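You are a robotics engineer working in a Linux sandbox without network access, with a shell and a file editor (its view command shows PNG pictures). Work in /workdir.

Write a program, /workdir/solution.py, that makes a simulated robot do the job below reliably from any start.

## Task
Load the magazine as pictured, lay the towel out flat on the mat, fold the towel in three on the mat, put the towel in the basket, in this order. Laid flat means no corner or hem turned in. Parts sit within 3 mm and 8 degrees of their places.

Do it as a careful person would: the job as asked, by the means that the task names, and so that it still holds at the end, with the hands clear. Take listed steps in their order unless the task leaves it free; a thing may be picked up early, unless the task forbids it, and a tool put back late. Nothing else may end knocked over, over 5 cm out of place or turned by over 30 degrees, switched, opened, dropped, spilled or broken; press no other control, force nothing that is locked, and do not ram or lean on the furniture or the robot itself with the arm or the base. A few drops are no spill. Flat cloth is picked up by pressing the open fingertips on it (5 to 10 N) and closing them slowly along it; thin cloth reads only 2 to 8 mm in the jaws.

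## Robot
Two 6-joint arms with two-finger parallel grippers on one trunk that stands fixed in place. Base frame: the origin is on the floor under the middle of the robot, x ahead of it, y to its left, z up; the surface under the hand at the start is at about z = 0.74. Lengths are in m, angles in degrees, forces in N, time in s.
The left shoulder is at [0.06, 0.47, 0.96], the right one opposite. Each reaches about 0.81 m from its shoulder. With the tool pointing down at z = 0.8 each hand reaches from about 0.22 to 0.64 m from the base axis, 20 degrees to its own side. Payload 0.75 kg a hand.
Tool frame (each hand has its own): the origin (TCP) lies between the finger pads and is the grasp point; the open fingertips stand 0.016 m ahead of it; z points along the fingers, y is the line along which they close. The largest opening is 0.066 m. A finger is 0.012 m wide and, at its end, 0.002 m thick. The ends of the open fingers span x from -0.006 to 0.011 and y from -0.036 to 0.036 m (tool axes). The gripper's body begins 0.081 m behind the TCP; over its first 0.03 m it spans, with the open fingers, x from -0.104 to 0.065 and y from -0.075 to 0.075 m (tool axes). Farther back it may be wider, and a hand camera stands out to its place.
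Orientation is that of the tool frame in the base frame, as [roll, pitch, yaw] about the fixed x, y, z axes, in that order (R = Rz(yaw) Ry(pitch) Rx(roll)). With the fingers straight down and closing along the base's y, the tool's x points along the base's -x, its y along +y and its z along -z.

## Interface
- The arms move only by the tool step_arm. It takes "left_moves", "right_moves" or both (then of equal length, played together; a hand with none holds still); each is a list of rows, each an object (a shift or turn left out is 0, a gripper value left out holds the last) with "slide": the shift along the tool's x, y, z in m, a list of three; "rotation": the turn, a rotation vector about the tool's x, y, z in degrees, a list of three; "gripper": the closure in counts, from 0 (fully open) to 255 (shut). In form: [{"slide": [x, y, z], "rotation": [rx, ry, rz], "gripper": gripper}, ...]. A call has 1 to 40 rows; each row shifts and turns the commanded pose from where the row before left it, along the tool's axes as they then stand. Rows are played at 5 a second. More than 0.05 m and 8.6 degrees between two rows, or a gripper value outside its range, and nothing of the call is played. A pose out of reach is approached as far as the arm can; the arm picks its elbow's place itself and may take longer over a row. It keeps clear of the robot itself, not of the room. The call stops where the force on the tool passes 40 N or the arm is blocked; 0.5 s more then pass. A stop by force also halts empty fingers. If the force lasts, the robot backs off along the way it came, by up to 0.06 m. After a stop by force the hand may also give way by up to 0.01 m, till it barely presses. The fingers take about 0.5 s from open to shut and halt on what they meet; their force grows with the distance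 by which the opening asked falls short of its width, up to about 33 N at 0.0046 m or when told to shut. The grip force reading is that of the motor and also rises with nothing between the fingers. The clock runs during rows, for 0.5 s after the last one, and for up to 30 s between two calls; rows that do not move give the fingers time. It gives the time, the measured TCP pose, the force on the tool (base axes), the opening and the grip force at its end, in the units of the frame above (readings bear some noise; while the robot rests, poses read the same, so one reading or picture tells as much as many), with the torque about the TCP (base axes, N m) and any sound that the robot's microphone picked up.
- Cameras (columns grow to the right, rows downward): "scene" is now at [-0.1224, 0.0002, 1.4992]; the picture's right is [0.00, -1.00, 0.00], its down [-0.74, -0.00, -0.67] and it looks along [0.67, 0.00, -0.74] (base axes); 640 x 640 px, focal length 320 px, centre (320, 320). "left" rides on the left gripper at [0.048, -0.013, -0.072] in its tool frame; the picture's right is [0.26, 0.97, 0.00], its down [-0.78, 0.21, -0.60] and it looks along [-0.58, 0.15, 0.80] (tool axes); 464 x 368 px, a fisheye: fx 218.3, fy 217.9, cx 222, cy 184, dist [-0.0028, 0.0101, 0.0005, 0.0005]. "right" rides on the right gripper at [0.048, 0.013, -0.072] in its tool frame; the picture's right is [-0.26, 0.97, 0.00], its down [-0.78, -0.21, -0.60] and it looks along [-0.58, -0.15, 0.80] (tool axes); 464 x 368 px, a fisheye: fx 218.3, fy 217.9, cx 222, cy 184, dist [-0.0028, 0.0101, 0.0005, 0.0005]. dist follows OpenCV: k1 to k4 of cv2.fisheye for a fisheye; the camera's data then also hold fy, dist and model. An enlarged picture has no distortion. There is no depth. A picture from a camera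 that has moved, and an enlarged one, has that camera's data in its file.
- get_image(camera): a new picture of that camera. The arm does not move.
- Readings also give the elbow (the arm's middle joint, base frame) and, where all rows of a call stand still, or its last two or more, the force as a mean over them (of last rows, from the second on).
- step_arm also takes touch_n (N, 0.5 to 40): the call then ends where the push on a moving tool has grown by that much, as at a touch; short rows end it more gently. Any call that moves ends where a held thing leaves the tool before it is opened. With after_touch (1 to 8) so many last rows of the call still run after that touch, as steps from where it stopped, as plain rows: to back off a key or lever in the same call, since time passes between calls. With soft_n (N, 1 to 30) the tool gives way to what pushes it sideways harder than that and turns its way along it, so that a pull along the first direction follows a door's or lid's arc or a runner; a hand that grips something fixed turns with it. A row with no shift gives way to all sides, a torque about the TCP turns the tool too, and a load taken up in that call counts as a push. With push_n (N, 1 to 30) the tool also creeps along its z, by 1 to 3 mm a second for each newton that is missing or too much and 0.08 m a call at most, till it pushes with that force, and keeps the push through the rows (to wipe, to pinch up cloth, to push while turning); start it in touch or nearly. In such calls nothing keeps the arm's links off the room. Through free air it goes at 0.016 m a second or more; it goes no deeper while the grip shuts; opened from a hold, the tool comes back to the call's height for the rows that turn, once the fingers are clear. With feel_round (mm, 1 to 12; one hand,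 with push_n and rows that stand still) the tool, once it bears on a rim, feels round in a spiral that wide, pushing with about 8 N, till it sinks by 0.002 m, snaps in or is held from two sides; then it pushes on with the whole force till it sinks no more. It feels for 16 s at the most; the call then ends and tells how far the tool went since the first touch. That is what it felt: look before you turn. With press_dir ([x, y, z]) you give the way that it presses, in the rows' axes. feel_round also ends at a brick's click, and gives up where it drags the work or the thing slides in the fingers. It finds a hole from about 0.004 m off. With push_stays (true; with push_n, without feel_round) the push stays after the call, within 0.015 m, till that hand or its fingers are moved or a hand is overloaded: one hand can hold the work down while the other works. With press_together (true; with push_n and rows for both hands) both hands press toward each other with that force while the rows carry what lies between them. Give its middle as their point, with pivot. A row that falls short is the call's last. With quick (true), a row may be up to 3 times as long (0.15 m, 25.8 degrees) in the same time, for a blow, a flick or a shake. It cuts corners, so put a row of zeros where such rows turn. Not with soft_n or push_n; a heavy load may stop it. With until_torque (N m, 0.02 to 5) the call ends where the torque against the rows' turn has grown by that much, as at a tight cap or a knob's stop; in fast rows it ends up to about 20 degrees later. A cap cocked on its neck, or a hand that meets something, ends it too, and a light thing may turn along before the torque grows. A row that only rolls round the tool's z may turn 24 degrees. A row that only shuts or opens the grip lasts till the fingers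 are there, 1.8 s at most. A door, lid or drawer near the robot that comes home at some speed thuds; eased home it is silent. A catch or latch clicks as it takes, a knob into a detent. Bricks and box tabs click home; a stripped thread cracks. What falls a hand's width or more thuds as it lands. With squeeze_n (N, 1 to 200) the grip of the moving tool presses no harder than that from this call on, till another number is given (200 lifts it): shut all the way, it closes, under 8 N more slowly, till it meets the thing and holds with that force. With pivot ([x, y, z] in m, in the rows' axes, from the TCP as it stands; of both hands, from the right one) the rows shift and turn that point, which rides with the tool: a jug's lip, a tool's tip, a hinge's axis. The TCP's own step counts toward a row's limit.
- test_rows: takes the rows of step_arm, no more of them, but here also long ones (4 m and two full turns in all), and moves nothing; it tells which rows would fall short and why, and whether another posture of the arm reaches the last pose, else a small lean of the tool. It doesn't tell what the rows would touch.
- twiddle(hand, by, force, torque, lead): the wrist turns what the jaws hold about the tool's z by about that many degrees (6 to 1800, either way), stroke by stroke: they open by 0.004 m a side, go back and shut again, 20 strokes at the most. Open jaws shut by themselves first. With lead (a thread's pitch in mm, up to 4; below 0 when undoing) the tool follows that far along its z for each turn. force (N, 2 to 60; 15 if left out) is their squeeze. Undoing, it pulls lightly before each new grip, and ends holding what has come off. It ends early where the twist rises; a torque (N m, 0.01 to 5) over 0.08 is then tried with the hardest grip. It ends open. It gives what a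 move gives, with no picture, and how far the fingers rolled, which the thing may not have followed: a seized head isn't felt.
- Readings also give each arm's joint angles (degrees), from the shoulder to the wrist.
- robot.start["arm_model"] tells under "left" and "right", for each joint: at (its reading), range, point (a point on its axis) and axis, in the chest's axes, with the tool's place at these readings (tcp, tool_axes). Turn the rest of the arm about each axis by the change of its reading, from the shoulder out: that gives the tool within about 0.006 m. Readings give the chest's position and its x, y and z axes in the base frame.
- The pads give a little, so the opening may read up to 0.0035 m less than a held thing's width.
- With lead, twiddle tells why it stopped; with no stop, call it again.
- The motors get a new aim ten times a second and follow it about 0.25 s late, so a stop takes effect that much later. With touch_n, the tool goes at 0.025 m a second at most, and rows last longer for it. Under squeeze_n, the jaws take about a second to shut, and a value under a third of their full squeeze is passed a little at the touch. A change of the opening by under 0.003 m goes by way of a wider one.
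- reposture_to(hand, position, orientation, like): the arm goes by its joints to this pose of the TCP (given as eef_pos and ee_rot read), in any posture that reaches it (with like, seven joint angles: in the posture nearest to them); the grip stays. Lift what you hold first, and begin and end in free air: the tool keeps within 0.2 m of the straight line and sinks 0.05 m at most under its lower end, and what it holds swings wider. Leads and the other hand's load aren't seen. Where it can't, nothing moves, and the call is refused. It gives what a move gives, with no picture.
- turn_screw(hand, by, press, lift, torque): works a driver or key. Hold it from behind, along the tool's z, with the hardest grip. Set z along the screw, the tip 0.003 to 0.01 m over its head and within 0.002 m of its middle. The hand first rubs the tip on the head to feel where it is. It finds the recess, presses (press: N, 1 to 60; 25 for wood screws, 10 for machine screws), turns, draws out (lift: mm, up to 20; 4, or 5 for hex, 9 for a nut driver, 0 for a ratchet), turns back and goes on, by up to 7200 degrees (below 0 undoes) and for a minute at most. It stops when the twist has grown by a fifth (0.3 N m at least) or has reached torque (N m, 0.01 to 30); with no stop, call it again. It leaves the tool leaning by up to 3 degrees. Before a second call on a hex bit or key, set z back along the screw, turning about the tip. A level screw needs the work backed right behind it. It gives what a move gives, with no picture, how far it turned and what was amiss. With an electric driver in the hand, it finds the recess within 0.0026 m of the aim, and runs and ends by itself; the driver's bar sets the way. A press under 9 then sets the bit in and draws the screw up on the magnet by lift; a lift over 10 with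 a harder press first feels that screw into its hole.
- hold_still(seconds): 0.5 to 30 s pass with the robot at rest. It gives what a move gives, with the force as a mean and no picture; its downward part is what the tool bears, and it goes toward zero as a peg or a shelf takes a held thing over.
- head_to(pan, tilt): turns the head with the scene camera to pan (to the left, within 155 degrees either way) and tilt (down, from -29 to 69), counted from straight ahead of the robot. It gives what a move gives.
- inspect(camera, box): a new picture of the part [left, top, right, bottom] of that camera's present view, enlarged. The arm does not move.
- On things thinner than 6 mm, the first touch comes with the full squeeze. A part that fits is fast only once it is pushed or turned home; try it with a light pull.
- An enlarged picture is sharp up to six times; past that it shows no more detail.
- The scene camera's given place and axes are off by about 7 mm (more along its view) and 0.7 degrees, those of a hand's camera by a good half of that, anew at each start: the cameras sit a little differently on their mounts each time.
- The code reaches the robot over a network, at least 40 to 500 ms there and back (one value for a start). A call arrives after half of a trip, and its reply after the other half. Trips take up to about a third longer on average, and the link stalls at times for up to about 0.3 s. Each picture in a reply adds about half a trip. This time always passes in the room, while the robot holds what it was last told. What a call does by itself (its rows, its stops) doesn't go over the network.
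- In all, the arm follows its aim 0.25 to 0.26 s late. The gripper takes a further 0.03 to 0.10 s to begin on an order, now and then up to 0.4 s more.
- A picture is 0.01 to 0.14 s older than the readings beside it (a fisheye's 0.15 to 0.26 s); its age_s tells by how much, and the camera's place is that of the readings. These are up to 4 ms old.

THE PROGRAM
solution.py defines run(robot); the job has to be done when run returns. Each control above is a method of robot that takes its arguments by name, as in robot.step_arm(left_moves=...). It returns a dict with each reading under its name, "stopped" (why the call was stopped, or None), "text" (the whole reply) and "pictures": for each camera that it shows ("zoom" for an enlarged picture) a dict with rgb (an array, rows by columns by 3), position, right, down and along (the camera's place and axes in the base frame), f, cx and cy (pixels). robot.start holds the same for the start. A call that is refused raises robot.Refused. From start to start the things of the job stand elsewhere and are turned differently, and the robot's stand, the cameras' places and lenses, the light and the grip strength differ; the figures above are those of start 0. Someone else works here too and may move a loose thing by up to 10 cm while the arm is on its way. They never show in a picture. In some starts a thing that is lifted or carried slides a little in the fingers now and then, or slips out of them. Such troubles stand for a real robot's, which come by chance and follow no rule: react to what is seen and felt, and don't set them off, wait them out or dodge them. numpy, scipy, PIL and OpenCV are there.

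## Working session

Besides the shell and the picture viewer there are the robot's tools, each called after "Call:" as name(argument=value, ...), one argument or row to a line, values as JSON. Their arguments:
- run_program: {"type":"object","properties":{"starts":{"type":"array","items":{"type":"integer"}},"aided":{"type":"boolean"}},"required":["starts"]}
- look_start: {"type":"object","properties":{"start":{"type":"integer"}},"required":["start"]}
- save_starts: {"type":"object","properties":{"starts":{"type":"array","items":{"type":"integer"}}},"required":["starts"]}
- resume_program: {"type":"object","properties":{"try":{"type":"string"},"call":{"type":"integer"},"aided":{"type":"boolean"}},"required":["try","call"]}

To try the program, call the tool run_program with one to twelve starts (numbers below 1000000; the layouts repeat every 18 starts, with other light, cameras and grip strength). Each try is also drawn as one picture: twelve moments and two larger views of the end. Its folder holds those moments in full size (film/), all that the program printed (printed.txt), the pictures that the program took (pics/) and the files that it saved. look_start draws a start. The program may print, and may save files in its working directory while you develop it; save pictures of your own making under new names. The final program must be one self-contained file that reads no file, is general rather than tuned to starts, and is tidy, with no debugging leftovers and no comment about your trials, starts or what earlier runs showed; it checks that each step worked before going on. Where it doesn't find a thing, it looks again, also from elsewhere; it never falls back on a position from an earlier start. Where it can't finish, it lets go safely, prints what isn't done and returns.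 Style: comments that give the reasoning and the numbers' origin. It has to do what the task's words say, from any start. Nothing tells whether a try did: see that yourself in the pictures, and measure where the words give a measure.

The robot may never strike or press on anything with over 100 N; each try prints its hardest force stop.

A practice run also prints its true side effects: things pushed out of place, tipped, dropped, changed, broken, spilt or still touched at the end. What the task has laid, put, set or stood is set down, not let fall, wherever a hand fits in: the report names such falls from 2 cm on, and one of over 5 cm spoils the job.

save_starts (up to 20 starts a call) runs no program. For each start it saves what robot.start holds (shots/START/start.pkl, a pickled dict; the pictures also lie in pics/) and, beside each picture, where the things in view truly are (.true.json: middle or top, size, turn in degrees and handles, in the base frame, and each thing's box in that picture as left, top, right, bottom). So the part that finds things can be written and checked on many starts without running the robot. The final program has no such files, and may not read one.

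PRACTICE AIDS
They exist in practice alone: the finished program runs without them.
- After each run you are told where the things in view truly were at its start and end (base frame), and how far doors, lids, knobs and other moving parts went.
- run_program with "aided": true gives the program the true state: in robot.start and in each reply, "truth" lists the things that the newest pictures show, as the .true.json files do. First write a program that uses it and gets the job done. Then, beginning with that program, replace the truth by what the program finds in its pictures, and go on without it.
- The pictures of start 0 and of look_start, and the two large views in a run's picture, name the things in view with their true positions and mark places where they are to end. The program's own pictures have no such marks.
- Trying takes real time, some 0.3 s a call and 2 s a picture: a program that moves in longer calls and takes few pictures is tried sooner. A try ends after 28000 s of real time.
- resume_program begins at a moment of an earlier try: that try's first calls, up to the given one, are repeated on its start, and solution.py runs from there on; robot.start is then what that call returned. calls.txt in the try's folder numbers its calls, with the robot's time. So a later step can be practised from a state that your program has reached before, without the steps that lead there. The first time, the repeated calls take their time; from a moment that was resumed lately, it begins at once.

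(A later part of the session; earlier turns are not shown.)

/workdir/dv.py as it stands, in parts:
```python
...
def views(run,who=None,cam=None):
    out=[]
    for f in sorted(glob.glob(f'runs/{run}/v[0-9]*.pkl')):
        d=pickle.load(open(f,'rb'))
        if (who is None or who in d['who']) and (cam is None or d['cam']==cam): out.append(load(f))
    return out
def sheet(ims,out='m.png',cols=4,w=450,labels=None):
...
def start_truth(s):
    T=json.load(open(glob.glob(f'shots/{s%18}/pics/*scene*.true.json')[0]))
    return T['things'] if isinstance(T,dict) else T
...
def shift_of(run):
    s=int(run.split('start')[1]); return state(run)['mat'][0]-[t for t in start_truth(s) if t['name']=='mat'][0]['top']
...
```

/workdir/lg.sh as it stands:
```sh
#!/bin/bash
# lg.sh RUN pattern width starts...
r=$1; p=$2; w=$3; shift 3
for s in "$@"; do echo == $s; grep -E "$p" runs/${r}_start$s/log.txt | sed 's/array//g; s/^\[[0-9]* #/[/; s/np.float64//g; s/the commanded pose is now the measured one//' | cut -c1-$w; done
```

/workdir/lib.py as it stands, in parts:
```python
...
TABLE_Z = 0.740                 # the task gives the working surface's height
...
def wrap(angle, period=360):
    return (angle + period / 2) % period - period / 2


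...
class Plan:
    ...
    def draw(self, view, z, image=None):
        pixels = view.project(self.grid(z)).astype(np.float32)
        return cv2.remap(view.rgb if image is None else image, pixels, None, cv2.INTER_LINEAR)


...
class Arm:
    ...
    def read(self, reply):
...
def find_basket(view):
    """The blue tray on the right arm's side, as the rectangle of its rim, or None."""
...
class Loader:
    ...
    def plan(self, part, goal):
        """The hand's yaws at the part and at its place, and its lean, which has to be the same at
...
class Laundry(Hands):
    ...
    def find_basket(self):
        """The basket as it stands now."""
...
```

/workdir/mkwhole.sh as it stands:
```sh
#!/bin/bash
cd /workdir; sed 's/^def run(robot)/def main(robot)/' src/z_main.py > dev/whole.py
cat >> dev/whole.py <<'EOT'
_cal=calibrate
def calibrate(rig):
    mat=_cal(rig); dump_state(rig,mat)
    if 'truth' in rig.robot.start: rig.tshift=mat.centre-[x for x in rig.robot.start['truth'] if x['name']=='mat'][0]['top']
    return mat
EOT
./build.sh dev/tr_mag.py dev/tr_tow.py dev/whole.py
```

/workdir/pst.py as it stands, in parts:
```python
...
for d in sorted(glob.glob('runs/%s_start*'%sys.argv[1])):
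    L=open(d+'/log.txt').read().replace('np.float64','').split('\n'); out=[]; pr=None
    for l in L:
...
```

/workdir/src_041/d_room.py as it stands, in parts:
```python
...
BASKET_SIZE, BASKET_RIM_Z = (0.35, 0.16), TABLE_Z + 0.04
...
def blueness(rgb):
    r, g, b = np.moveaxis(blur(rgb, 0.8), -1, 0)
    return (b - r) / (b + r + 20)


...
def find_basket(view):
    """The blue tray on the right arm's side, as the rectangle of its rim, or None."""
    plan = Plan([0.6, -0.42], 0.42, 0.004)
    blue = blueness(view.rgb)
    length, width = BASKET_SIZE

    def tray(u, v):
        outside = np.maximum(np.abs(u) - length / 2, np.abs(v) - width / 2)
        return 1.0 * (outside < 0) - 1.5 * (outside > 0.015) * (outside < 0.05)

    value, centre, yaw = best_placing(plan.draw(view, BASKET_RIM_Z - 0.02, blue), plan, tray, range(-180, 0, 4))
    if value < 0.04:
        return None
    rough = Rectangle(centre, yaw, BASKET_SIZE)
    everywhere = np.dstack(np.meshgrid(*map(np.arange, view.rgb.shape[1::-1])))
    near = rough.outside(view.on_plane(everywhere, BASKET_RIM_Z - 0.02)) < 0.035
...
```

Call:
run_program(
  starts=[19,21,24,29,33,34],
  aided=true,
)

```text
start 19: the program ran to its end; ended at 1391 s after 734 calls; force stops 0; side effects: none; picture: runs/047_start19/film.png
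truly, at the start (base frame, m): plain weld tip middle [0.4, 0.258, 0.751], turned 65.0 degrees; plain weld tip middle [0.288, 0.26, 0.751], turned 141.0 degrees; plain weld tip middle [0.398, 0.2, 0.751], turned -165.0 degrees; plain weld tip middle [0.334, 0.504, 0.751], turned -12.0 degrees; plain weld tip middle [0.36, 0.211, 0.751], turned 131.0 degrees; coated weld tip middle [0.41, 0.501, 0.751], turned 39.0 degrees; coated weld tip middle [0.351, 0.316, 0.751], turned 142.0 degrees; coated weld tip middle [0.31, 0.56, 0.751], turned -12.0 degrees; coated weld tip middle [0.367, 0.451, 0.751], turned 69.0 degrees; coated weld tip middle [0.277, 0.199, 0.751], turned 178.0 degrees; magazine cover middle [0.528, 0.396, 0.75], turned -57.0 degrees; towel middle [0.36, -0.33, 0.757], its own corners [[0.392, -0.277, 0.755], [0.42, -0.413, 0.741], [0.398, -0.365, 0.764], [0.282, -0.239, 0.741]], 28% lying open; mat top [0.42, -0.025, 0.744], turned -90.0 degrees; basket top [0.679, -0.298, 0.744], turned -115.0 degrees
truly, at the end (base frame, m): plain weld tip middle [0.517, 0.3, 0.775], turned 65.0 degrees; plain weld tip middle [0.463, 0.3, 0.775], turned 171.0 degrees; plain weld tip middle [0.534, 0.277, 0.775], turned -165.0 degrees; plain weld tip middle [0.49, 0.309, 0.775], turned 161.0 degrees; coated weld tip middle [0.49, 0.215, 0.775], turned 156.0 degrees; coated weld tip middle [0.517, 0.224, 0.775], turned -167.0 degrees; magazine cover middle [0.491, 0.262, 0.798], turned -56.0 degrees; towel middle [0.367, -0.212, 0.75], its own corners [[0.424, -0.348, 0.751], [0.342, -0.35, 0.748], [0.455, -0.098, 0.745], [0.362, -0.09, 0.747]], 39% lying open; mat top [0.42, -0.025, 0.744], turned -90.0 degrees; basket top [0.679, -0.298, 0.744], turned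 -115.0 degrees
Trying again, as the towel does not lie well in the basket.
Trying again, as no corner of the towel was found.
Trying again, as the towel does not lie well in the basket.
Trying again, as no corner of the towel was found.
EXC SystemError('limit') ['attempt', 'run', 'lay_flat', 'g']
wall 1992

start 21: the program ran to its end; ended at 1307 s after 889 calls; force stops 0; side effects: none; picture: runs/047_start21/film.png
truly, at the start (base frame, m): plain weld tip middle [0.277, 0.416, 0.751], turned 130.0 degrees; plain weld tip middle [0.435, 0.277, 0.751], turned 61.0 degrees; plain weld tip middle [0.351, 0.239, 0.751], turned 175.0 degrees; plain weld tip middle [0.413, 0.113, 0.751], turned -146.0 degrees; plain weld tip middle [0.443, 0.503, 0.751], turned 48.0 degrees; coated weld tip middle [0.597, 0.302, 0.751], turned -82.0 degrees; coated weld tip middle [0.312, 0.184, 0.751], turned 34.0 degrees; coated weld tip middle [0.333, 0.367, 0.751], turned -130.0 degrees; coated weld tip middle [0.54, 0.346, 0.751], turned -92.0 degrees; coated weld tip middle [0.379, 0.183, 0.751], turned -144.0 degrees; magazine cover middle [0.583, 0.433, 0.75], turned 178.0 degrees; towel middle [0.388, -0.435, 0.759], its own corners [[0.42, -0.399, 0.743], [0.448, -0.516, 0.741], [0.439, -0.53, 0.748], [0.251, -0.4, 0.741]], 36% lying open; mat top [0.47, -0.075, 0.744], turned -90.0 degrees; basket top [0.676, -0.469, 0.744], turned -106.0 degrees; leaflet middle [0.789, 0.167, 0.873], turned -97.0 degrees
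truly, at the end (base frame, m): plain weld tip middle [0.512, 0.251, 0.775], turned -167.0 degrees; plain weld tip middle [0.585, 0.227, 0.775], turned -131.0 degrees; coated weld tip middle [0.584, 0.197, 0.775], turned -82.0 degrees; coated weld tip middle [0.512, 0.174, 0.775], turned 49.0 degrees; coated weld tip middle [0.495, 0.197, 0.775], turned -147.0 degrees; coated weld tip middle [0.567, 0.174, 0.775], turned -107.0 degrees; coated weld tip middle [0.54, 0.165, 0.775], turned -128.0 degrees; magazine cover middle [0.54, 0.211, 0.798], turned 148.0 degrees; towel middle [0.506, -0.082, 0.75], its own corners [[0.609, 0.068, 0.745], [0.356, 0.026, 0.749], [0.377, -0.211, 0.748], [0.554, -0.212, 0.756]], 72% lying open; mat top [0.47, -0.075, 0.744], turned -90.0 degrees; basket top [0.676, -0.469, 0.744], turned -106.0 degrees
Trying again, as the left hand got no hold of the towel.
Trying again, as the left hand got no hold of the towel.
Trying again, as the left hand got no hold of the towel.
Trying again, as the left hand got no hold of the towel.
Trying again, as the left hand got no hold of the towel.
Trying again, as the left hand got no hold of the towel.
Trying again, as the left hand got no hold of the towel.
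Trying again, as the left hand got no hold of the towel.
Trying again, as the left hand got no hold of the towel.
Trying again, as the left hand got no hold of the towel.
Trying again, as the left hand got no hold of the towel.
Trying again, as the left hand got no hold of the towel.
Trying again, as the left hand got no hold of the towel.
Trying again, as the left hand got no hold of the towel.
Trying again, as the left hand got no hold of the towel.
Trying again, as the left hand got no hold of the towel.
Trying again, as the left hand got no hold of the towel.
Trying again, as the left hand got no hold of the towel.
Trying again, as the left hand got no hold of the towel.
EXC SystemError('limit') ['attempt', 'run', 'lay_flat', 'g']
wall 1278

start 24: the program ran to its end; ended at 1316 s after 693 calls; force stops 2, the hardest at 47 N; side effects: mg towel is still touched; picture: runs/047_start24/film.png
truly, at the start (base frame, m): plain weld tip middle [0.395, 0.219, 0.751], turned 137.0 degrees; plain weld tip middle [0.32, 0.125, 0.751], turned -45.0 degrees; plain weld tip middle [0.388, 0.084, 0.751], turned -39.0 degrees; plain weld tip middle [0.238, 0.161, 0.751], turned -84.0 degrees; plain weld tip middle [0.508, 0.467, 0.751], turned -45.0 degrees; coated weld tip middle [0.25, 0.276, 0.751], turned 167.0 degrees; coated weld tip middle [0.396, 0.126, 0.751], turned 166.0 degrees; coated weld tip middle [0.346, 0.245, 0.751], turned 176.0 degrees; coated weld tip middle [0.281, 0.198, 0.751], turned -66.0 degrees; coated weld tip middle [0.32, 0.281, 0.751], turned 34.0 degrees; magazine cover middle [0.471, 0.324, 0.75], turned -87.0 degrees; towel middle [0.328, -0.431, 0.756], its own corners [[0.328, -0.419, 0.741], [0.348, -0.516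, 0.741], [0.354, -0.545, 0.762], [0.285, -0.374, 0.741]], 32% lying open; mat top [0.42, -0.125, 0.744], turned -90.0 degrees; basket top [0.61, -0.516, 0.744], turned -79.0 degrees
truly, at the end (base frame, m): plain weld tip middle [0.489, 0.209, 0.775], turned -45.0 degrees; plain weld tip middle [0.534, 0.177, 0.775], turned -23.0 degrees; plain weld tip middle [0.463, 0.2, 0.775], turned -68.0 degrees; coated weld tip middle [0.445, 0.148, 0.775], turned 151.0 degrees; coated weld tip middle [0.518, 0.123, 0.775], turned 167.0 degrees; coated weld tip middle [0.49, 0.114, 0.775], turned -36.0 degrees; coated weld tip middle [0.462, 0.124, 0.775], turned 33.0 degrees; magazine cover middle [0.49, 0.162, 0.798], turned -87.0 degrees; towel middle [0.147, 0.005, 0.837], its own corners [[0.188, -0.136, 0.839], [0.099, -0.13, 0.842], [0.186, 0.122, 0.83], [0.164, 0.146, 0.854]], 35% lying open; mat top [0.42, -0.125, 0.744], turned -90.0 degrees; basket top [0.61, -0.516, 0.744], turned -79.0 degrees
Trying again, as a move was cut short (stopped in row 4 (right hand): the force on the tool passed its limit at 47 N (the readings are from after the stop); the commanded pose is now the measured one).
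Trying again, as the towel does not lie well in the basket.
Trying again, as the towel is not in sight.
Trying again, as the right hand got no hold of the towel.
Trying again, as the right hand got no hold of the towel.
Trying again, as the right hand got no hold of the towel.
Trying again, as the right hand got no hold of the towel.
Trying again, as the right hand got no hold of the towel.
Trying again, as the fingers met nothing.
Trying again, as the towel is not in sight.
Trying again, as the right hand got no hold of the towel.
Trying again, as the right hand got no hold of the towel.
EXC SystemError('limit') ['attempt', 'run', 'lay_flat', 'g']
wall 2035

start 29: the program ran to its end; ended at 1376 s after 775 calls; force stops 1, the hardest at 40 N; side effects: none; picture: runs/047_start29/film.png
truly, at the start (base frame, m): plain weld tip middle [0.37, 0.199, 0.751], turned -57.0 degrees; plain weld tip middle [0.412, 0.217, 0.751], turned 79.0 degrees; plain weld tip middle [0.235, 0.23, 0.751], turned 74.0 degrees; plain weld tip middle [0.359, 0.452, 0.751], turned -42.0 degrees; plain weld tip middle [0.58, 0.264, 0.751], turned 52.0 degrees; coated weld tip middle [0.451, 0.344, 0.751], turned -42.0 degrees; coated weld tip middle [0.362, 0.283, 0.751], turned -54.0 degrees; coated weld tip middle [0.337, 0.566, 0.751], turned -60.0 degrees; coated weld tip middle [0.29, 0.21, 0.751], turned -107.0 degrees; coated weld tip middle [0.393, 0.41, 0.751], turned -45.0 degrees; magazine cover middle [0.558, 0.476, 0.75], turned -10.0 degrees; towel middle [0.375, -0.376, 0.757], its own corners [[0.398, -0.369, 0.741], [0.385, -0.491, 0.741], [0.31, -0.486, 0.741], [0.34, -0.285, 0.741]], 37% lying open; mat top [0.42, -0.025, 0.744], turned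 -90.0 degrees; basket top [0.617, -0.42, 0.744], turned -66.0 degrees
truly, at the end (base frame, m): plain weld tip middle [0.49, 0.309, 0.775], turned -42.0 degrees; plain weld tip middle [0.518, 0.3, 0.775], turned 48.0 degrees; plain weld tip middle [0.445, 0.276, 0.775], turned 74.0 degrees; plain weld tip middle [0.535, 0.276, 0.775], turned 51.0 degrees; coated weld tip middle [0.517, 0.224, 0.775], turned -54.0 degrees; coated weld tip middle [0.462, 0.224, 0.775], turned -88.0 degrees; magazine cover middle [0.49, 0.262, 0.798], turned -24.0 degrees; towel middle [0.412, -0.014, 0.746], its own corners [[0.264, 0.132, 0.745], [0.283, -0.155, 0.759], [0.563, -0.153, 0.747], [0.558, 0.131, 0.745]], 98% lying open; mat top [0.42, -0.025, 0.744], turned -90.0 degrees; basket top [0.617, -0.42, 0.744], turned -66.0 degrees
Trying again, as a move was cut short (stopped in row 2 (right hand): the force on the tool passed its limit at 40 N (the readings are from after the stop); the commanded pose is now the measured one).
Trying again, as the towel does not lie well in the basket.
Trying again, as no corner of the towel was found.
EXC SystemError('limit') ['attempt', 'run', 'lay_flat', 'g']
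wall 1733

start 33: the program ran to its end; ended at 1380 s after 698 calls; force stops 0; side effects: none; picture: runs/047_start33/film.png
truly, at the start (base frame, m): plain weld tip middle [0.416, 0.276, 0.751], turned 77.0 degrees; plain weld tip middle [0.668, 0.287, 0.751], turned -139.0 degrees; plain weld tip middle [0.362, 0.317, 0.751], turned -92.0 degrees; plain weld tip middle [0.465, 0.21, 0.751], turned -135.0 degrees; plain weld tip middle [0.457, 0.267, 0.751], turned -119.0 degrees; coated weld tip middle [0.36, 0.534, 0.751], turned 97.0 degrees; coated weld tip middle [0.523, 0.372, 0.751], turned 76.0 degrees; coated weld tip middle [0.519, 0.409, 0.751], turned 34.0 degrees; coated weld tip middle [0.427, 0.452, 0.751], turned 135.0 degrees; coated weld tip middle [0.433, 0.348, 0.751], turned 72.0 degrees; magazine cover middle [0.558, 0.552, 0.75], turned 118.0 degrees; towel middle [0.486, -0.307, 0.755], its own corners [[0.48, -0.284, 0.741], [0.524, -0.386, 0.752], [0.493, -0.429, 0.767], [0.398, -0.186, 0.747]], 31% lying open; mat top [0.52, -0.025, 0.744], turned -90.0 degrees; basket top [0.686, -0.421, 0.744], turned -110.0 degrees
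truly, at the end (base frame, m): plain weld tip middle [0.563, 0.3, 0.775], turned 91.0 degrees; plain weld tip middle [0.618, 0.3, 0.775], turned -133.0 degrees; plain weld tip middle [0.589, 0.309, 0.775], turned -104.0 degrees; coated weld tip middle [0.634, 0.248, 0.775], turned 77.0 degrees; coated weld tip middle [0.618, 0.224, 0.775], turned 19.0 degrees; coated weld tip middle [0.562, 0.224, 0.775], turned 119.0 degrees; coated weld tip middle [0.59, 0.215, 0.775], turned 72.0 degrees; magazine cover middle [0.59, 0.262, 0.798], turned 103.0 degrees; towel middle [0.676, -0.421, 0.75], its own corners [[0.595, -0.539, 0.745], [0.657, -0.564, 0.749], [0.772, -0.305, 0.75], [0.703, -0.271, 0.745]], 34% lying open; mat top [0.52, -0.025, 0.744], turned -90.0 degrees; basket top [0.686, -0.421, 0.744], turned -110.0 degrees
Trying again, as the towel does not lie well in the basket.
Trying again, as the towel's corner is not where it was.
Trying again, as the towel does not lie well in the basket.
EXC SystemError('limit') ['attempt', 'run', 'lay_flat', 'g']
wall 1914

start 34: the program ran to its end; ended at 1321 s after 685 calls; force stops 1, the hardest at 40 N; side effects: none; picture: runs/047_start34/film.png
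truly, at the start (base frame, m): plain weld tip middle [0.454, 0.174, 0.751], turned 103.0 degrees; plain weld tip middle [0.366, 0.259, 0.751], turned 112.0 degrees; plain weld tip middle [0.347, 0.199, 0.751], turned 166.0 degrees; plain weld tip middle [0.39, 0.201, 0.751], turned 4.0 degrees; plain weld tip middle [0.472, 0.321, 0.751], turned -178.0 degrees; coated weld tip middle [0.325, 0.145, 0.751], turned -131.0 degrees; coated weld tip middle [0.44, 0.216, 0.751], turned 79.0 degrees; coated weld tip middle [0.33, 0.42, 0.751], turned 175.0 degrees; coated weld tip middle [0.461, 0.272, 0.751], turned -91.0 degrees; coated weld tip middle [0.594, 0.322, 0.751], turned 77.0 degrees; magazine cover middle [0.529, 0.496, 0.75], turned -38.0 degrees; towel middle [0.425, -0.426, 0.759], its own corners [[0.422, -0.411, 0.741], [0.453, -0.508, 0.761], [0.386, -0.546, 0.741], [0.391, -0.309, 0.742]], 32% lying open; mat top [0.47, -0.075, 0.744], turned -90.0 degrees; basket top [0.751, -0.405, 0.744], turned -65.0 degrees
truly, at the end (base frame, m): plain weld tip middle [0.584, 0.227, 0.775], turned 103.0 degrees; plain weld tip middle [0.512, 0.25, 0.775], turned -164.0 degrees; plain weld tip middle [0.54, 0.259, 0.775], turned 19.0 degrees; coated weld tip middle [0.54, 0.165, 0.775], turned -101.0 degrees; coated weld tip middle [0.512, 0.174, 0.775], turned 160.0 degrees; coated weld tip middle [0.461, 0.272, 0.751], turned -91.0 degrees; magazine cover middle [0.529, 0.496, 0.75], turned -38.0 degrees; towel middle [0.483, -0.082, 0.745], its own corners [[0.621, 0.073, 0.747], [0.635, -0.216, 0.761], [0.346, -0.231, 0.745], [0.333, 0.05, 0.754]], 99% lying open; mat top [0.47, -0.075, 0.744], turned -90.0 degrees; basket top [0.751, -0.405, 0.744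], turned -65.0 degrees
Giving up, as not all coated tips are in the magazine.
EXC SystemError('limit') ['attempt', 'run', 'lay_flat', 'g']
wall 1469
```

```bash
cd /workdir; ./lg.sh 047 "STEP|TROUBLE|is_stowed|is_folded" 110 19 33 29 24 | awk '{printf "%s; ", $0} /==/{print ""}' | sed 's/STEP //g' | cut -c1-2600
```

```text
== 19; 
[234 v58] open_out; [304 v69] turn_out; [320 v71] fold; [344 v74] is_folded True; [345 v75] stow; [373 v82] is_stowed False; [377 v84] open_out; TROUBLE Trouble('no corner of the towel was found') ['open_out', 'hold_true_corner']; [443 v95] open_out; [538 v108] turn_out; [554 v110] turn_out; [570 v112] smooth; [591 v114] smooth; [610 v116] fold; [634 v119] is_folded True; [635 v120] stow; [663 v127] is_stowed False; [667 v129] open_out; TROUBLE Trouble('no corner of the towel was found') ['open_out', 'hold_true_corner']; [734 v140] open_out; == 33; 
[237 v58] open_out; [303 v69] turn_out; [319 v71] fold; [342 v74] is_folded True; [343 v75] stow; [370 v82] is_stowed False; [374 v84] open_out; TROUBLE Trouble("the towel's corner is not where it was") ['open_out', 'hold_true_corner', 'take']; [402 v90] open_out; [486 v104] open_out; [576 v118] turn_out; [592 v120] turn_out; [608 v122] smooth; [626 v124] smooth; [643 v126] fold; [666 v129] is_folded True; [667 v130] stow; [694 v137] is_stowed False; [698 v139] open_out; == 29; 
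[233 v58] open_out; [300 v69] turn_out; [316 v71] turn_out; [329 v73] smooth; TROUBLE Trouble('a move was cut short (stopped in row 2 (right hand): the force on the tool passed its limit a; [345 v75] smooth; [381 v77] smooth; [405 v79] lay_again; [443 v84] turn_out; [459 v86] turn_out; [475 v88] smooth; [493 v90] smooth; [510 v92] fold; [534 v95] is_folded True; [535 v96] stow; [562 v103] is_stowed False; [566 v105] open_out; TROUBLE Trouble('no corner of the towel was found') ['open_out', 'hold_true_corner']; [630 v116] open_out; [721 v129] turn_out; [737 v131] turn_out; [737 v131] smooth; [757 v133] turn_out; [757 v133] smooth; [775 v135] turn_out; [775 v135] lay_again; == 24; 
[237 v58] open_out; [347 v75] turn_out; [360 v77] turn_out; TROUBLE Trouble('a move was cut short (stopped in row 4 (right hand): the force on the tool passed its limit a; [376 v79] turn_out; [392 v81] smooth; [392 v81] lay_again; [431 v86] turn_out; [447 v88] fold; [471 v91] is_folded True; [472 v92] stow; [500 v99] is_stowed False; [504 v101] open_out; TROUBLE Trouble('the towel is not in sight') ['open_out', 'hold_true_corner', 'take', '__init__']; [513 v104] open_out; TROUBLE Trouble('the right hand got no hold of the towel') ['open_out', 'hold_true_corner', 'take_anywhere']; [528 v108] open_out; TROUBLE Trouble('the right hand got no hold of the towel') ['open_out', 'hold_true_corner', 'take_anywhere']; [551 v112] open_out; TROUBLE Trouble('the right hand got no hold of the towel') ['open_out', 'hold_true_corner', 'take_anywhere']; [574 v116] open_out; TROUBLE Trouble('the right hand got no hold of the towel') ['open_out', 'hold_true_corner', 'take_anywhere']; [597 v120] open_out; TROUBLE Trouble('the right hand got no hold of the towel') ['open_out', 'hold_true_corner', 'take_anywhere']; [621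 v124] open_out; TROUBLE Trouble('the fingers met nothing') ['open_out', 'hold_true_corner', 'take_anywhere', 'g', 'pinch', 'le; [644 v128] open_out; TROUBLE Trouble('the towel is not in sight') ['open_out', 'hold_true_corner', 'take', '__init__']; [653 v131] open_out; TROUBLE Trouble('the right hand got no hold of the towel') ['open_out', 'hold_true_corner', 'take_anywhere']; [678 v135] open_out; TROUBLE Trouble('the right hand got no hold of the towel') ['open_out', 'hold_true_corner', 'take_anywhere']; [693 v139] open_out; 
```

```bash
cd /workdir && cat > t30.py <<'EOF'
from dv import *
V=[]
for s in (19,33,29,24):
    V+=[v for v in views('047_start%d'%s,'is_stowed') if v.who[-1]=='enlarge' and 'see' not in v.who][:2]
sheet(V,cols=3,w=600)
print([v.file for v in V])
EOF
python3 t30.py
```

```text
['runs/047_start19/v082.pkl', 'runs/047_start19/v127.pkl', 'runs/047_start33/v082.pkl', 'runs/047_start33/v137.pkl', 'runs/047_start29/v103.pkl', 'runs/047_start24/v099.pkl']
```

View /workdir/m.png

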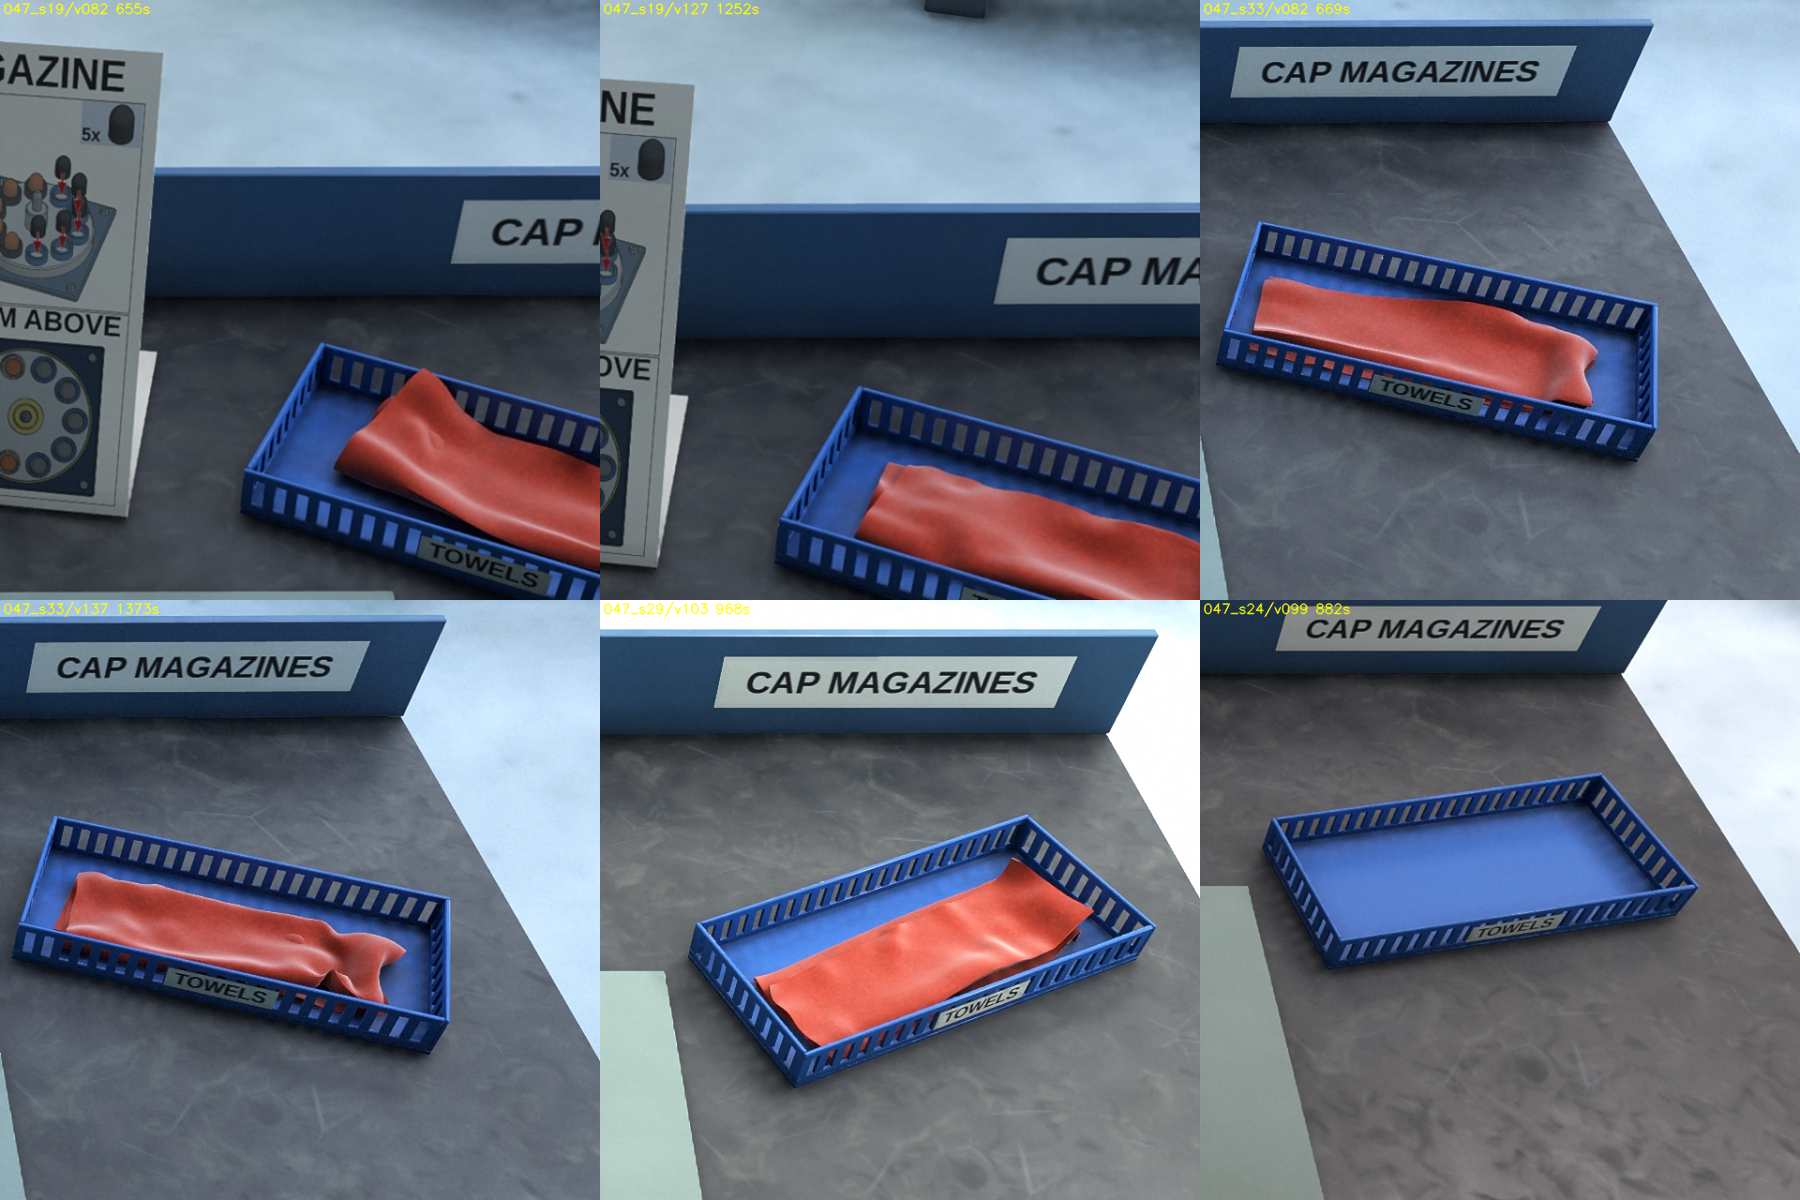

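```bash
cd /workdir && sed -n '/#447 v88/,/#520/p' runs/047_start24/log.txt | sed 's/array//g; s/np.float64//g' | cut -c1-250 | head -40; python3 - <<'EOF'
from dv import *
V=[v for v in views('047_start24') if 86<=v.n<=104]
sheet(V,cols=5,w=380,labels=['%d %s'%(v.n,'/'.join(v.who[-4:-1])) for v in V])
EOF
```

```text
[780 #447 v88]  truth [[563, -273, 1], [277, -275, 13], [262, 8, 1], [557, 13, 6]] 0.99
[780 #447 v88] see area 0.99 box [ 416.3 -134.7] [305.7 296.6] 2 (560,12) 86° 61/300 | (562,-273) 87° 275/79 | (280,-277) 105° 36/277 | (262,7) 90° 299/136 flat True out -25
[780 #447 v88] STEP fold
[801 #457 v89] press [('l', (-8.4), (9.0), (11.8)), ('r', (-7.6), (7.2), (11.4))]
[809 #461 v89] pinch left at [463.7  -3.1] close -178 lean 15 open 48 -> 2.9 slope 1.1; right at [ 470.8 -263.6] close -178 lean 11 open 48 -> 2.6 slope 0.8
[830 #471 v91]  truth [[363, -277, 5], [278, -280, 11], [261, 7, 1], [356, 8, 14]] 0.36
[830 #471 v91] see area 0.35 box [ 318.9 -136.6] [107.7 303.2] 3 (285,-290) 106° 39/91 d1.03 | (260,6) 96° 45/230 d1.40 | (360,13) 92° 141/88 d0.02 | (373,-281) 93° 94/179 d-0.00
[830 #471 v91] is_folded True
[830 #472 v92] STEP stow
[844 #480 v93] press [('r', (-4.4), (3.6), (17.3))]
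  close [('r', (65.6), ([1.9, 1. , 3.2]), ([ 6.2,  7.6, -5.3]))]
  close [('r', (37.8), ([ 1.9, -2.3,  3.2]), ([ -6. , -10.1,  11.4]))]
  close [('r', (17.6), ([ 2.2, -0.2,  3.4]), ([-0.7, -0.3,  6.7]))]
  close [('r', (7.7), ([ 2.9, -4.6,  3.1]), ([ -4.6, -11.5,  11.4]))]
[855 #487 v94] pinch right at [ 318.3 -262.4] close 93 lean 15 open 64 -> 5.1 slope -0.3
  [871] {'right hand out of reach, approached as far as the arm can': "row 25 (row 25: the arm would meet the robot's body; short by 0.021 m and 1.0 degrees)"}
POSTURE right [ 84.  -1. 115. -17.  65.  88.] [ 84.   1.  98. -14.  80.  84.]
[882 #498 v97]  truth [[177, -130, 97], [95, -127, 98], [182, 118, 86], [161, 143, 109]] 0.35
[882 #498 v97] see area 0.44 box [171.7   8.6] [133.  322.9] 0 (125,-150) 106° 32/53 d1.09 | (108,163) 90° 95/120 d-0.06 | (237,168) 69° 51/88 d0.53 | (233,-141) 79° 33/42 d0.18
[882 #500 v99] is_stowed False
[888 #504 v101]  truth [[177, -130, 97], [95, -127, 98], [182, 118, 86], [161, 143, 109]] 0.35
[888 #504 v101] see area 0.44 box [170.1   8.7] [133.1 324. ] -1 (126,-151) 104° 34/51 d1.05 | (108,164) 91° 95/113 d-0.05 | (238,167) 71° 55/91 d0.50 | (232,-143) 78° 33/44 d0.19
[888 #504 v101] STEP open_out
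TROUBLE Trouble('the towel is not in sight') ['open_out', 'hold_true_corner', 'take', '__init__']
[911 #513 v104]  truth [[177, -130, 97], [95, -127, 98], [182, 118, 86], [161, 143, 109]] 0.35
[911 #513 v104] see area 0.44 box [170.    8.7] [133.  324.1] -1 (126,-150) 103° 34/52 d1.05 | (108,163) 91° 95/112 d-0.05 | (238,167) 70° 55/91 d0.51 | (232,-143) 78° 33/44 d0.20
[911 #513 v104] STEP open_out
[911 #515 v106]  truth [[177, -130, 97], [95, -127, 98], [182, 118, 86], [161, 143, 109]] 0.35
[911 #515 v106] see area 0.44 box [170.    8.7] [132.8 323.9] -1 (126,-151) 103° 35/52 d1.03 | (108,164) 91° 95/111 d-0.05 | (237,167) 71° 56/91 d0.50 | (232,-142) 78° 33/44 d0.19
[933 #518 v106] press [('r', (94.7), (70.2), (5.1))]
POSTURE right [  52.   20.   94.   36.   79. -120.] [  54.   21.   78.   39.   90. -112.]
[942 #522 v106] pinch right at [ 190.  -105.8] close 70 lean 36 open 56 -> 0.0 slope 3.0
TROUBLE Trouble('the right hand got no hold of the towel') ['open_out', 'hold_true_corner', 'take_anywhere']
POSTURE right [  55.   21.   79.   37.   88. -110.] [  56.   26.   56.   42.  101. -100.]
  [946] {'right hand out of reach, approached as far as the arm can': 'row 3 (row 3: the arm is stretched; short by 0.009 m and 1.0 degrees)'}
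POSTURE right [-30. -30. 111.   0.  99. -30.] [ 52.  38.  15.  47. 119. -75.]
[949 #528 v108]  truth [[177, -130, 97], [95, -127, 98], [182, 118, 86], [161, 143, 109]] 0.35
[949 #528 v108] see area 0.44 box [170.    8.7] [132.9 324. ] -1 (126,-151) 104° 35/50 d1.06 | (108,164) 90° 95/112 d-0.05 | (237,167) 71° 56/91 d0.50 | (233,-141) 80° 33/42 d0.18
[949 #528 v108] STEP open_out
[949 #530 v110]  truth [[177, -130, 97], [95, -127, 98], [182, 118, 86], [161, 143, 109]] 0.35
```

View /workdir/m.png

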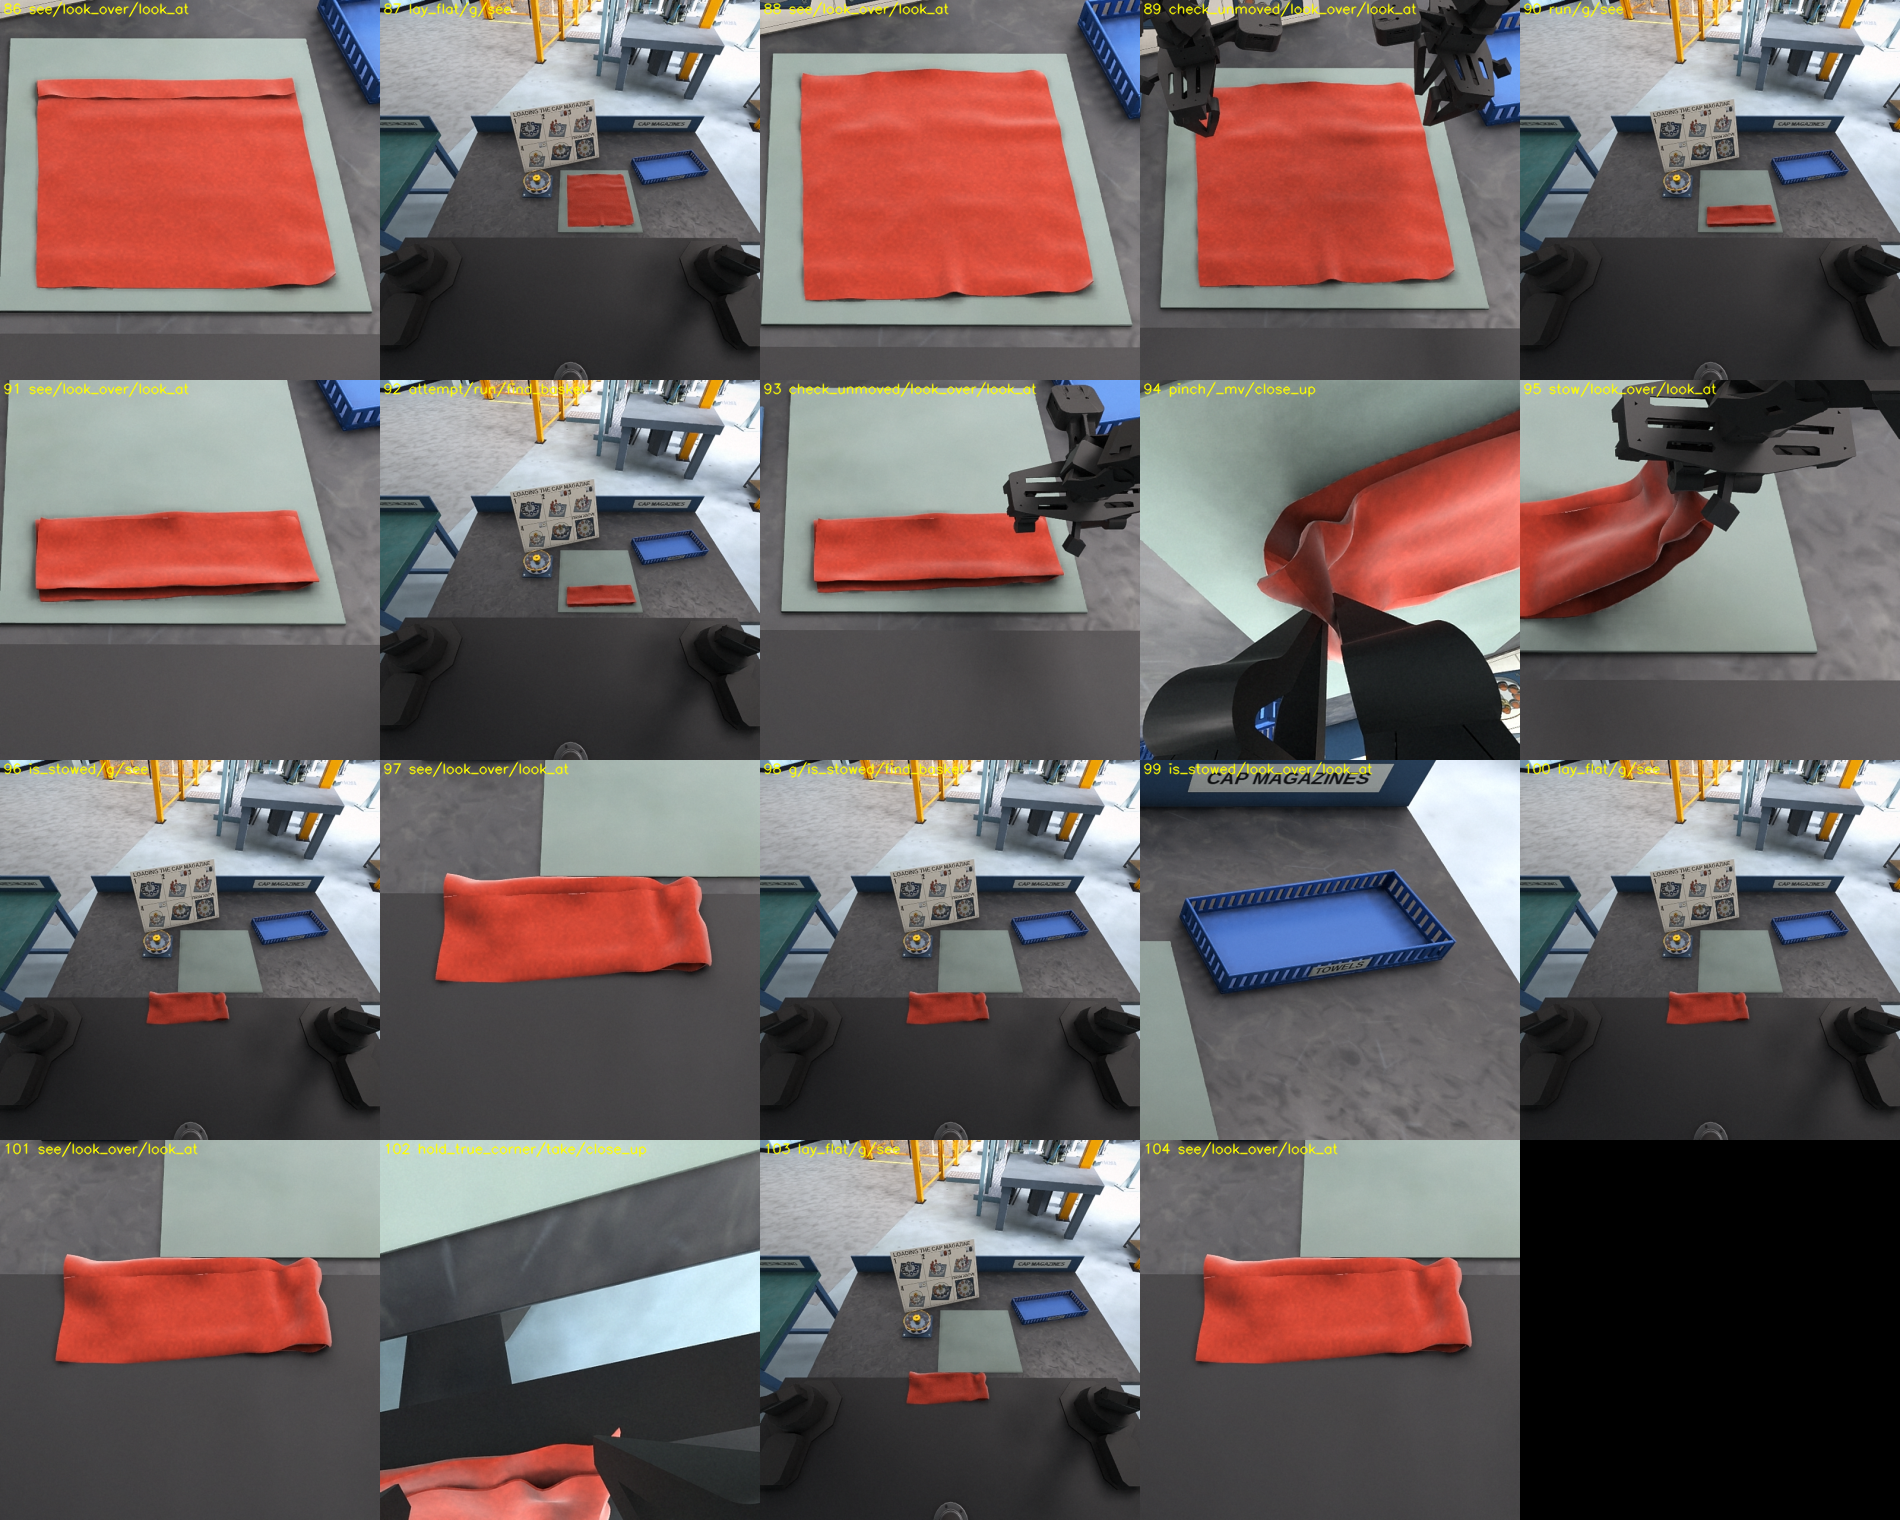

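```bash
cd /workdir && cat > t31.py <<'EOF'
from dv import *
import sys
for run in sys.argv[1:]:
    sh=shift_of(run); b=[t for t in start_truth(int(run.split('start')[1])) if t['name']=='basket'][0]; out=[]
    V=[v for v in views(run,'look','scene') if v.who[-1]=='look'][2:]
    for v in V[::max(1,len(V)//14)]+[v for v in V if 'find_basket' in v.who]:
        B=find_basket(v)
        if B is None: out.append('%d:None'%v.n); continue
        e=(B.centre-sh-b['top'])[:2]*1e3; out.append('%d:%.0f,%.0f,%.0f'%(v.n,*e,wrap(B.yaw-b.get('turn',b.get('yaw')),180)))
    print(run,' '.join(out),flush=True)
EOF
python3 t31.py 047_start24 047_start19 047_start33
```

```text
047_start24 57:3,-3,0 63:32,14,16 70:-459,554,79 76:-458,489,-8 80:-460,487,-8 87:-460,468,-8 92:-458,489,-8 98:2,-3,1 103:2,-3,1 107:2,-3,1 111:2,-3,1 115:2,-3,1 119:2,-3,1 123:2,-3,1 127:2,-3,1 132:2,-3,1 136:3,-3,1 92:-458,489,-8 98:2,-3,1
047_start19 57:8,0,0 64:14,-4,-17 70:-470,211,25 75:8,0,0 81:278,142,-62 86:12,0,1 92:12,0,1 97:12,0,1 107:9,0,-0 111:9,0,-0 115:9,0,-0 120:9,0,-0 126:334,93,-19 131:12,1,1 137:12,1,0 75:8,0,0 81:278,142,-62 120:9,0,-0 126:334,93,-19
047_start33 57:7,-0,1 64:-148,159,71 70:7,-0,1 75:7,-0,1 81:97,-57,7 86:6,98,85 92:-17,101,-84 99:-147,162,64 106:-13,102,-82 113:-159,182,67 119:7,-0,1 123:7,-0,1 128:7,-0,1 134:87,-60,4 138:87,-60,4 75:7,-0,1 81:97,-57,7 130:7,-0,1 136:87,-60,4
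```

```bash
cd /workdir && python3 - <<'EOF'
s=open('src/d_room.py').read()
s=s.replace("""    blue = blueness(view.rgb)
    length, width = BASKET_SIZE
""","""    blue = blueness(view.rgb)
    # The red towel must count as no less blue than the table, or it would pass for the tray's surround.
    blue = np.maximum(blue, np.percentile(plan.draw(view, TABLE_Z, blue), 25))
    length, width = BASKET_SIZE
""")
open('src/d_room.py','w').write(s)
EOF
./mkwhole.sh; (python3 t31.py 047_start24 047_start19 047_start33 > o1.txt & python3 t31.py 047_start21 047_start29 047_start34 > o2.txt; wait); cat o1.txt o2.txt; ./lg.sh 047 "pick|insert|move|survey|left the" 200 34 | grep -vE "move True|insert \(np.True|insert \(True" | sed -n 8,50p
```

```text
undefined STATE 2333
047_start24 57:3,-3,0 63:32,14,16 70:3,-3,0 76:2,-3,1 80:2,-3,1 87:2,-3,1 92:2,-3,1 98:2,-3,1 103:2,-3,1 107:2,-3,1 111:2,-3,1 115:2,-3,1 119:2,-3,1 123:2,-3,1 127:2,-3,1 132:2,-3,1 136:3,-3,1 92:2,-3,1 98:2,-3,1
047_start19 57:8,0,0 64:4,0,-11 70:8,-0,0 75:8,0,0 81:326,92,-18 86:12,0,1 92:12,0,1 97:12,0,1 107:9,0,-0 111:9,0,-0 115:9,0,-0 120:9,0,-0 126:334,93,-19 131:12,1,1 137:12,1,0 75:8,0,0 81:326,92,-18 120:9,0,-0 126:334,93,-19
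047_start33 57:7,-0,1 64:25,22,45 70:7,-0,1 75:7,-0,1 81:None 86:12,3,2 92:11,-0,2 99:17,6,34 106:10,-0,2 113:25,-27,36 119:7,-0,1 123:7,-0,1 128:7,-0,1 134:None 138:None 75:7,-0,1 81:None 130:7,-0,1 136:None
047_start21 57:6,-2,0 60:44,5,38 64:-38,3,-8 68:5,-2,0 73:6,-3,0 75:6,-3,0 80:6,-3,0 85:6,-3,0 90:6,-3,0 95:6,-3,0 100:6,-3,0 105:6,-3,0 110:6,-3,0 115:6,-3,0 120:6,-2,0 125:6,-3,0 130:6,-3,0 135:6,-3,0 140:6,-3,0 145:6,-3,0 150:6,-3,0 155:6,-3,0 160:6,-3,0 165:6,-3,0 170:6,-3,0
047_start29 57:4,-2,0 64:-15,39,-3 70:3,-2,0 74:3,-2,0 78:3,-2,0 85:3,-2,0 89:3,-2,0 94:3,-2,0 100:377,160,-24 104:377,160,-24 110:18,6,7 115:4,-2,0 123:-54,54,2 130:4,-2,0 134:4,-2,0 96:3,-2,1 102:377,160,-24
047_start34 83:4,-4,0 86:4,-4,0 90:287,41,-28 94:4,-4,0 96:4,-4,0 98:4,-4,0 100:4,-4,0 105:4,-4,0 107:4,-4,0 109:4,-4,0 114:4,-4,0 116:4,-4,0 118:4,-4,0 120:4,-4,0 122:4,-4,0 127:4,-4,0 129:4,-4,0 131:4,-4,0 133:4,-4,0
[95 v32] move False
[100 v34] survey (['p', 'p', 'p', 'p', 'c', 'c', 'c', 'c'], ([0.5167, 0.4949, 0.74  ]))
[108 v36] pick ('plain', ([0.4573, 0.321 , 0.74  ]), 0, 0, ([-0.9,  0.4, 10.4]), 0.0146)
[126 v39] pick ('plain', ([0.3745, 0.2003, 0.74  ]), -30, 0, ([-0.1,  0.6, 10.7]), 0.0146)
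[142 v42] pick ('plain', ([0.3313, 0.1977, 0.74  ]), -45, 0, ([-0.9,  0.5,  9.6]), 0.0146)
[158 v45] pick ('plain', ([0.3504, 0.258 , 0.74  ]), -30, 0, ([-0.7,  0.2,  9.8]), 0.0146)
[176 v48] pick ('coated', ([0.5791, 0.3195, 0.74  ]), -15, 4, ([ 2. , -0.1, 11.9]), 0.0143)
[196 v51] pick ('coated', ([0.4239, 0.2143, 0.74  ]), -30, 4, ([ 0.7,  0.5, 11.7]), 0.0143)
[212 v54] pick ('coated', ([0.3089, 0.1442, 0.74  ]), -45, 0, ([-0.9,  0.5,  9.3]), 0.0146)
[230 v57] pick ('coated', ([0.3154, 0.4197, 0.74  ]), -15, 0, ([-3.8,  0. ,  9.1]), 0.0146)
[242 v60] survey ([], ([0.5167, 0.4949, 0.74  ]))
[246 v62] survey ([], ([0.5167, 0.4949, 0.74  ]))
[250 v64] survey ([], ([0.5167, 0.4949, 0.74  ]))
[254 v66] survey ([], ([0.5167, 0.4949, 0.74  ]))
[258 v68] survey ([], ([0.5167, 0.4949, 0.74  ]))
[262 v70] survey ([], ([0.5167, 0.4949, 0.74  ]))
[266 v72] survey ([], ([0.5167, 0.4949, 0.74  ]))
[270 v74] survey ([], ([0.5167, 0.4949, 0.74  ]))
[274 v76] survey ([], ([0.5167, 0.4949, 0.74  ]))
[278 v78] survey ([], ([0.5167, 0.4949, 0.74  ]))
[282 v80] survey ([], ([0.5167, 0.4949, 0.74  ]))
[286 v82] survey ([], ([0.5167, 0.4949, 0.74  ]))
```

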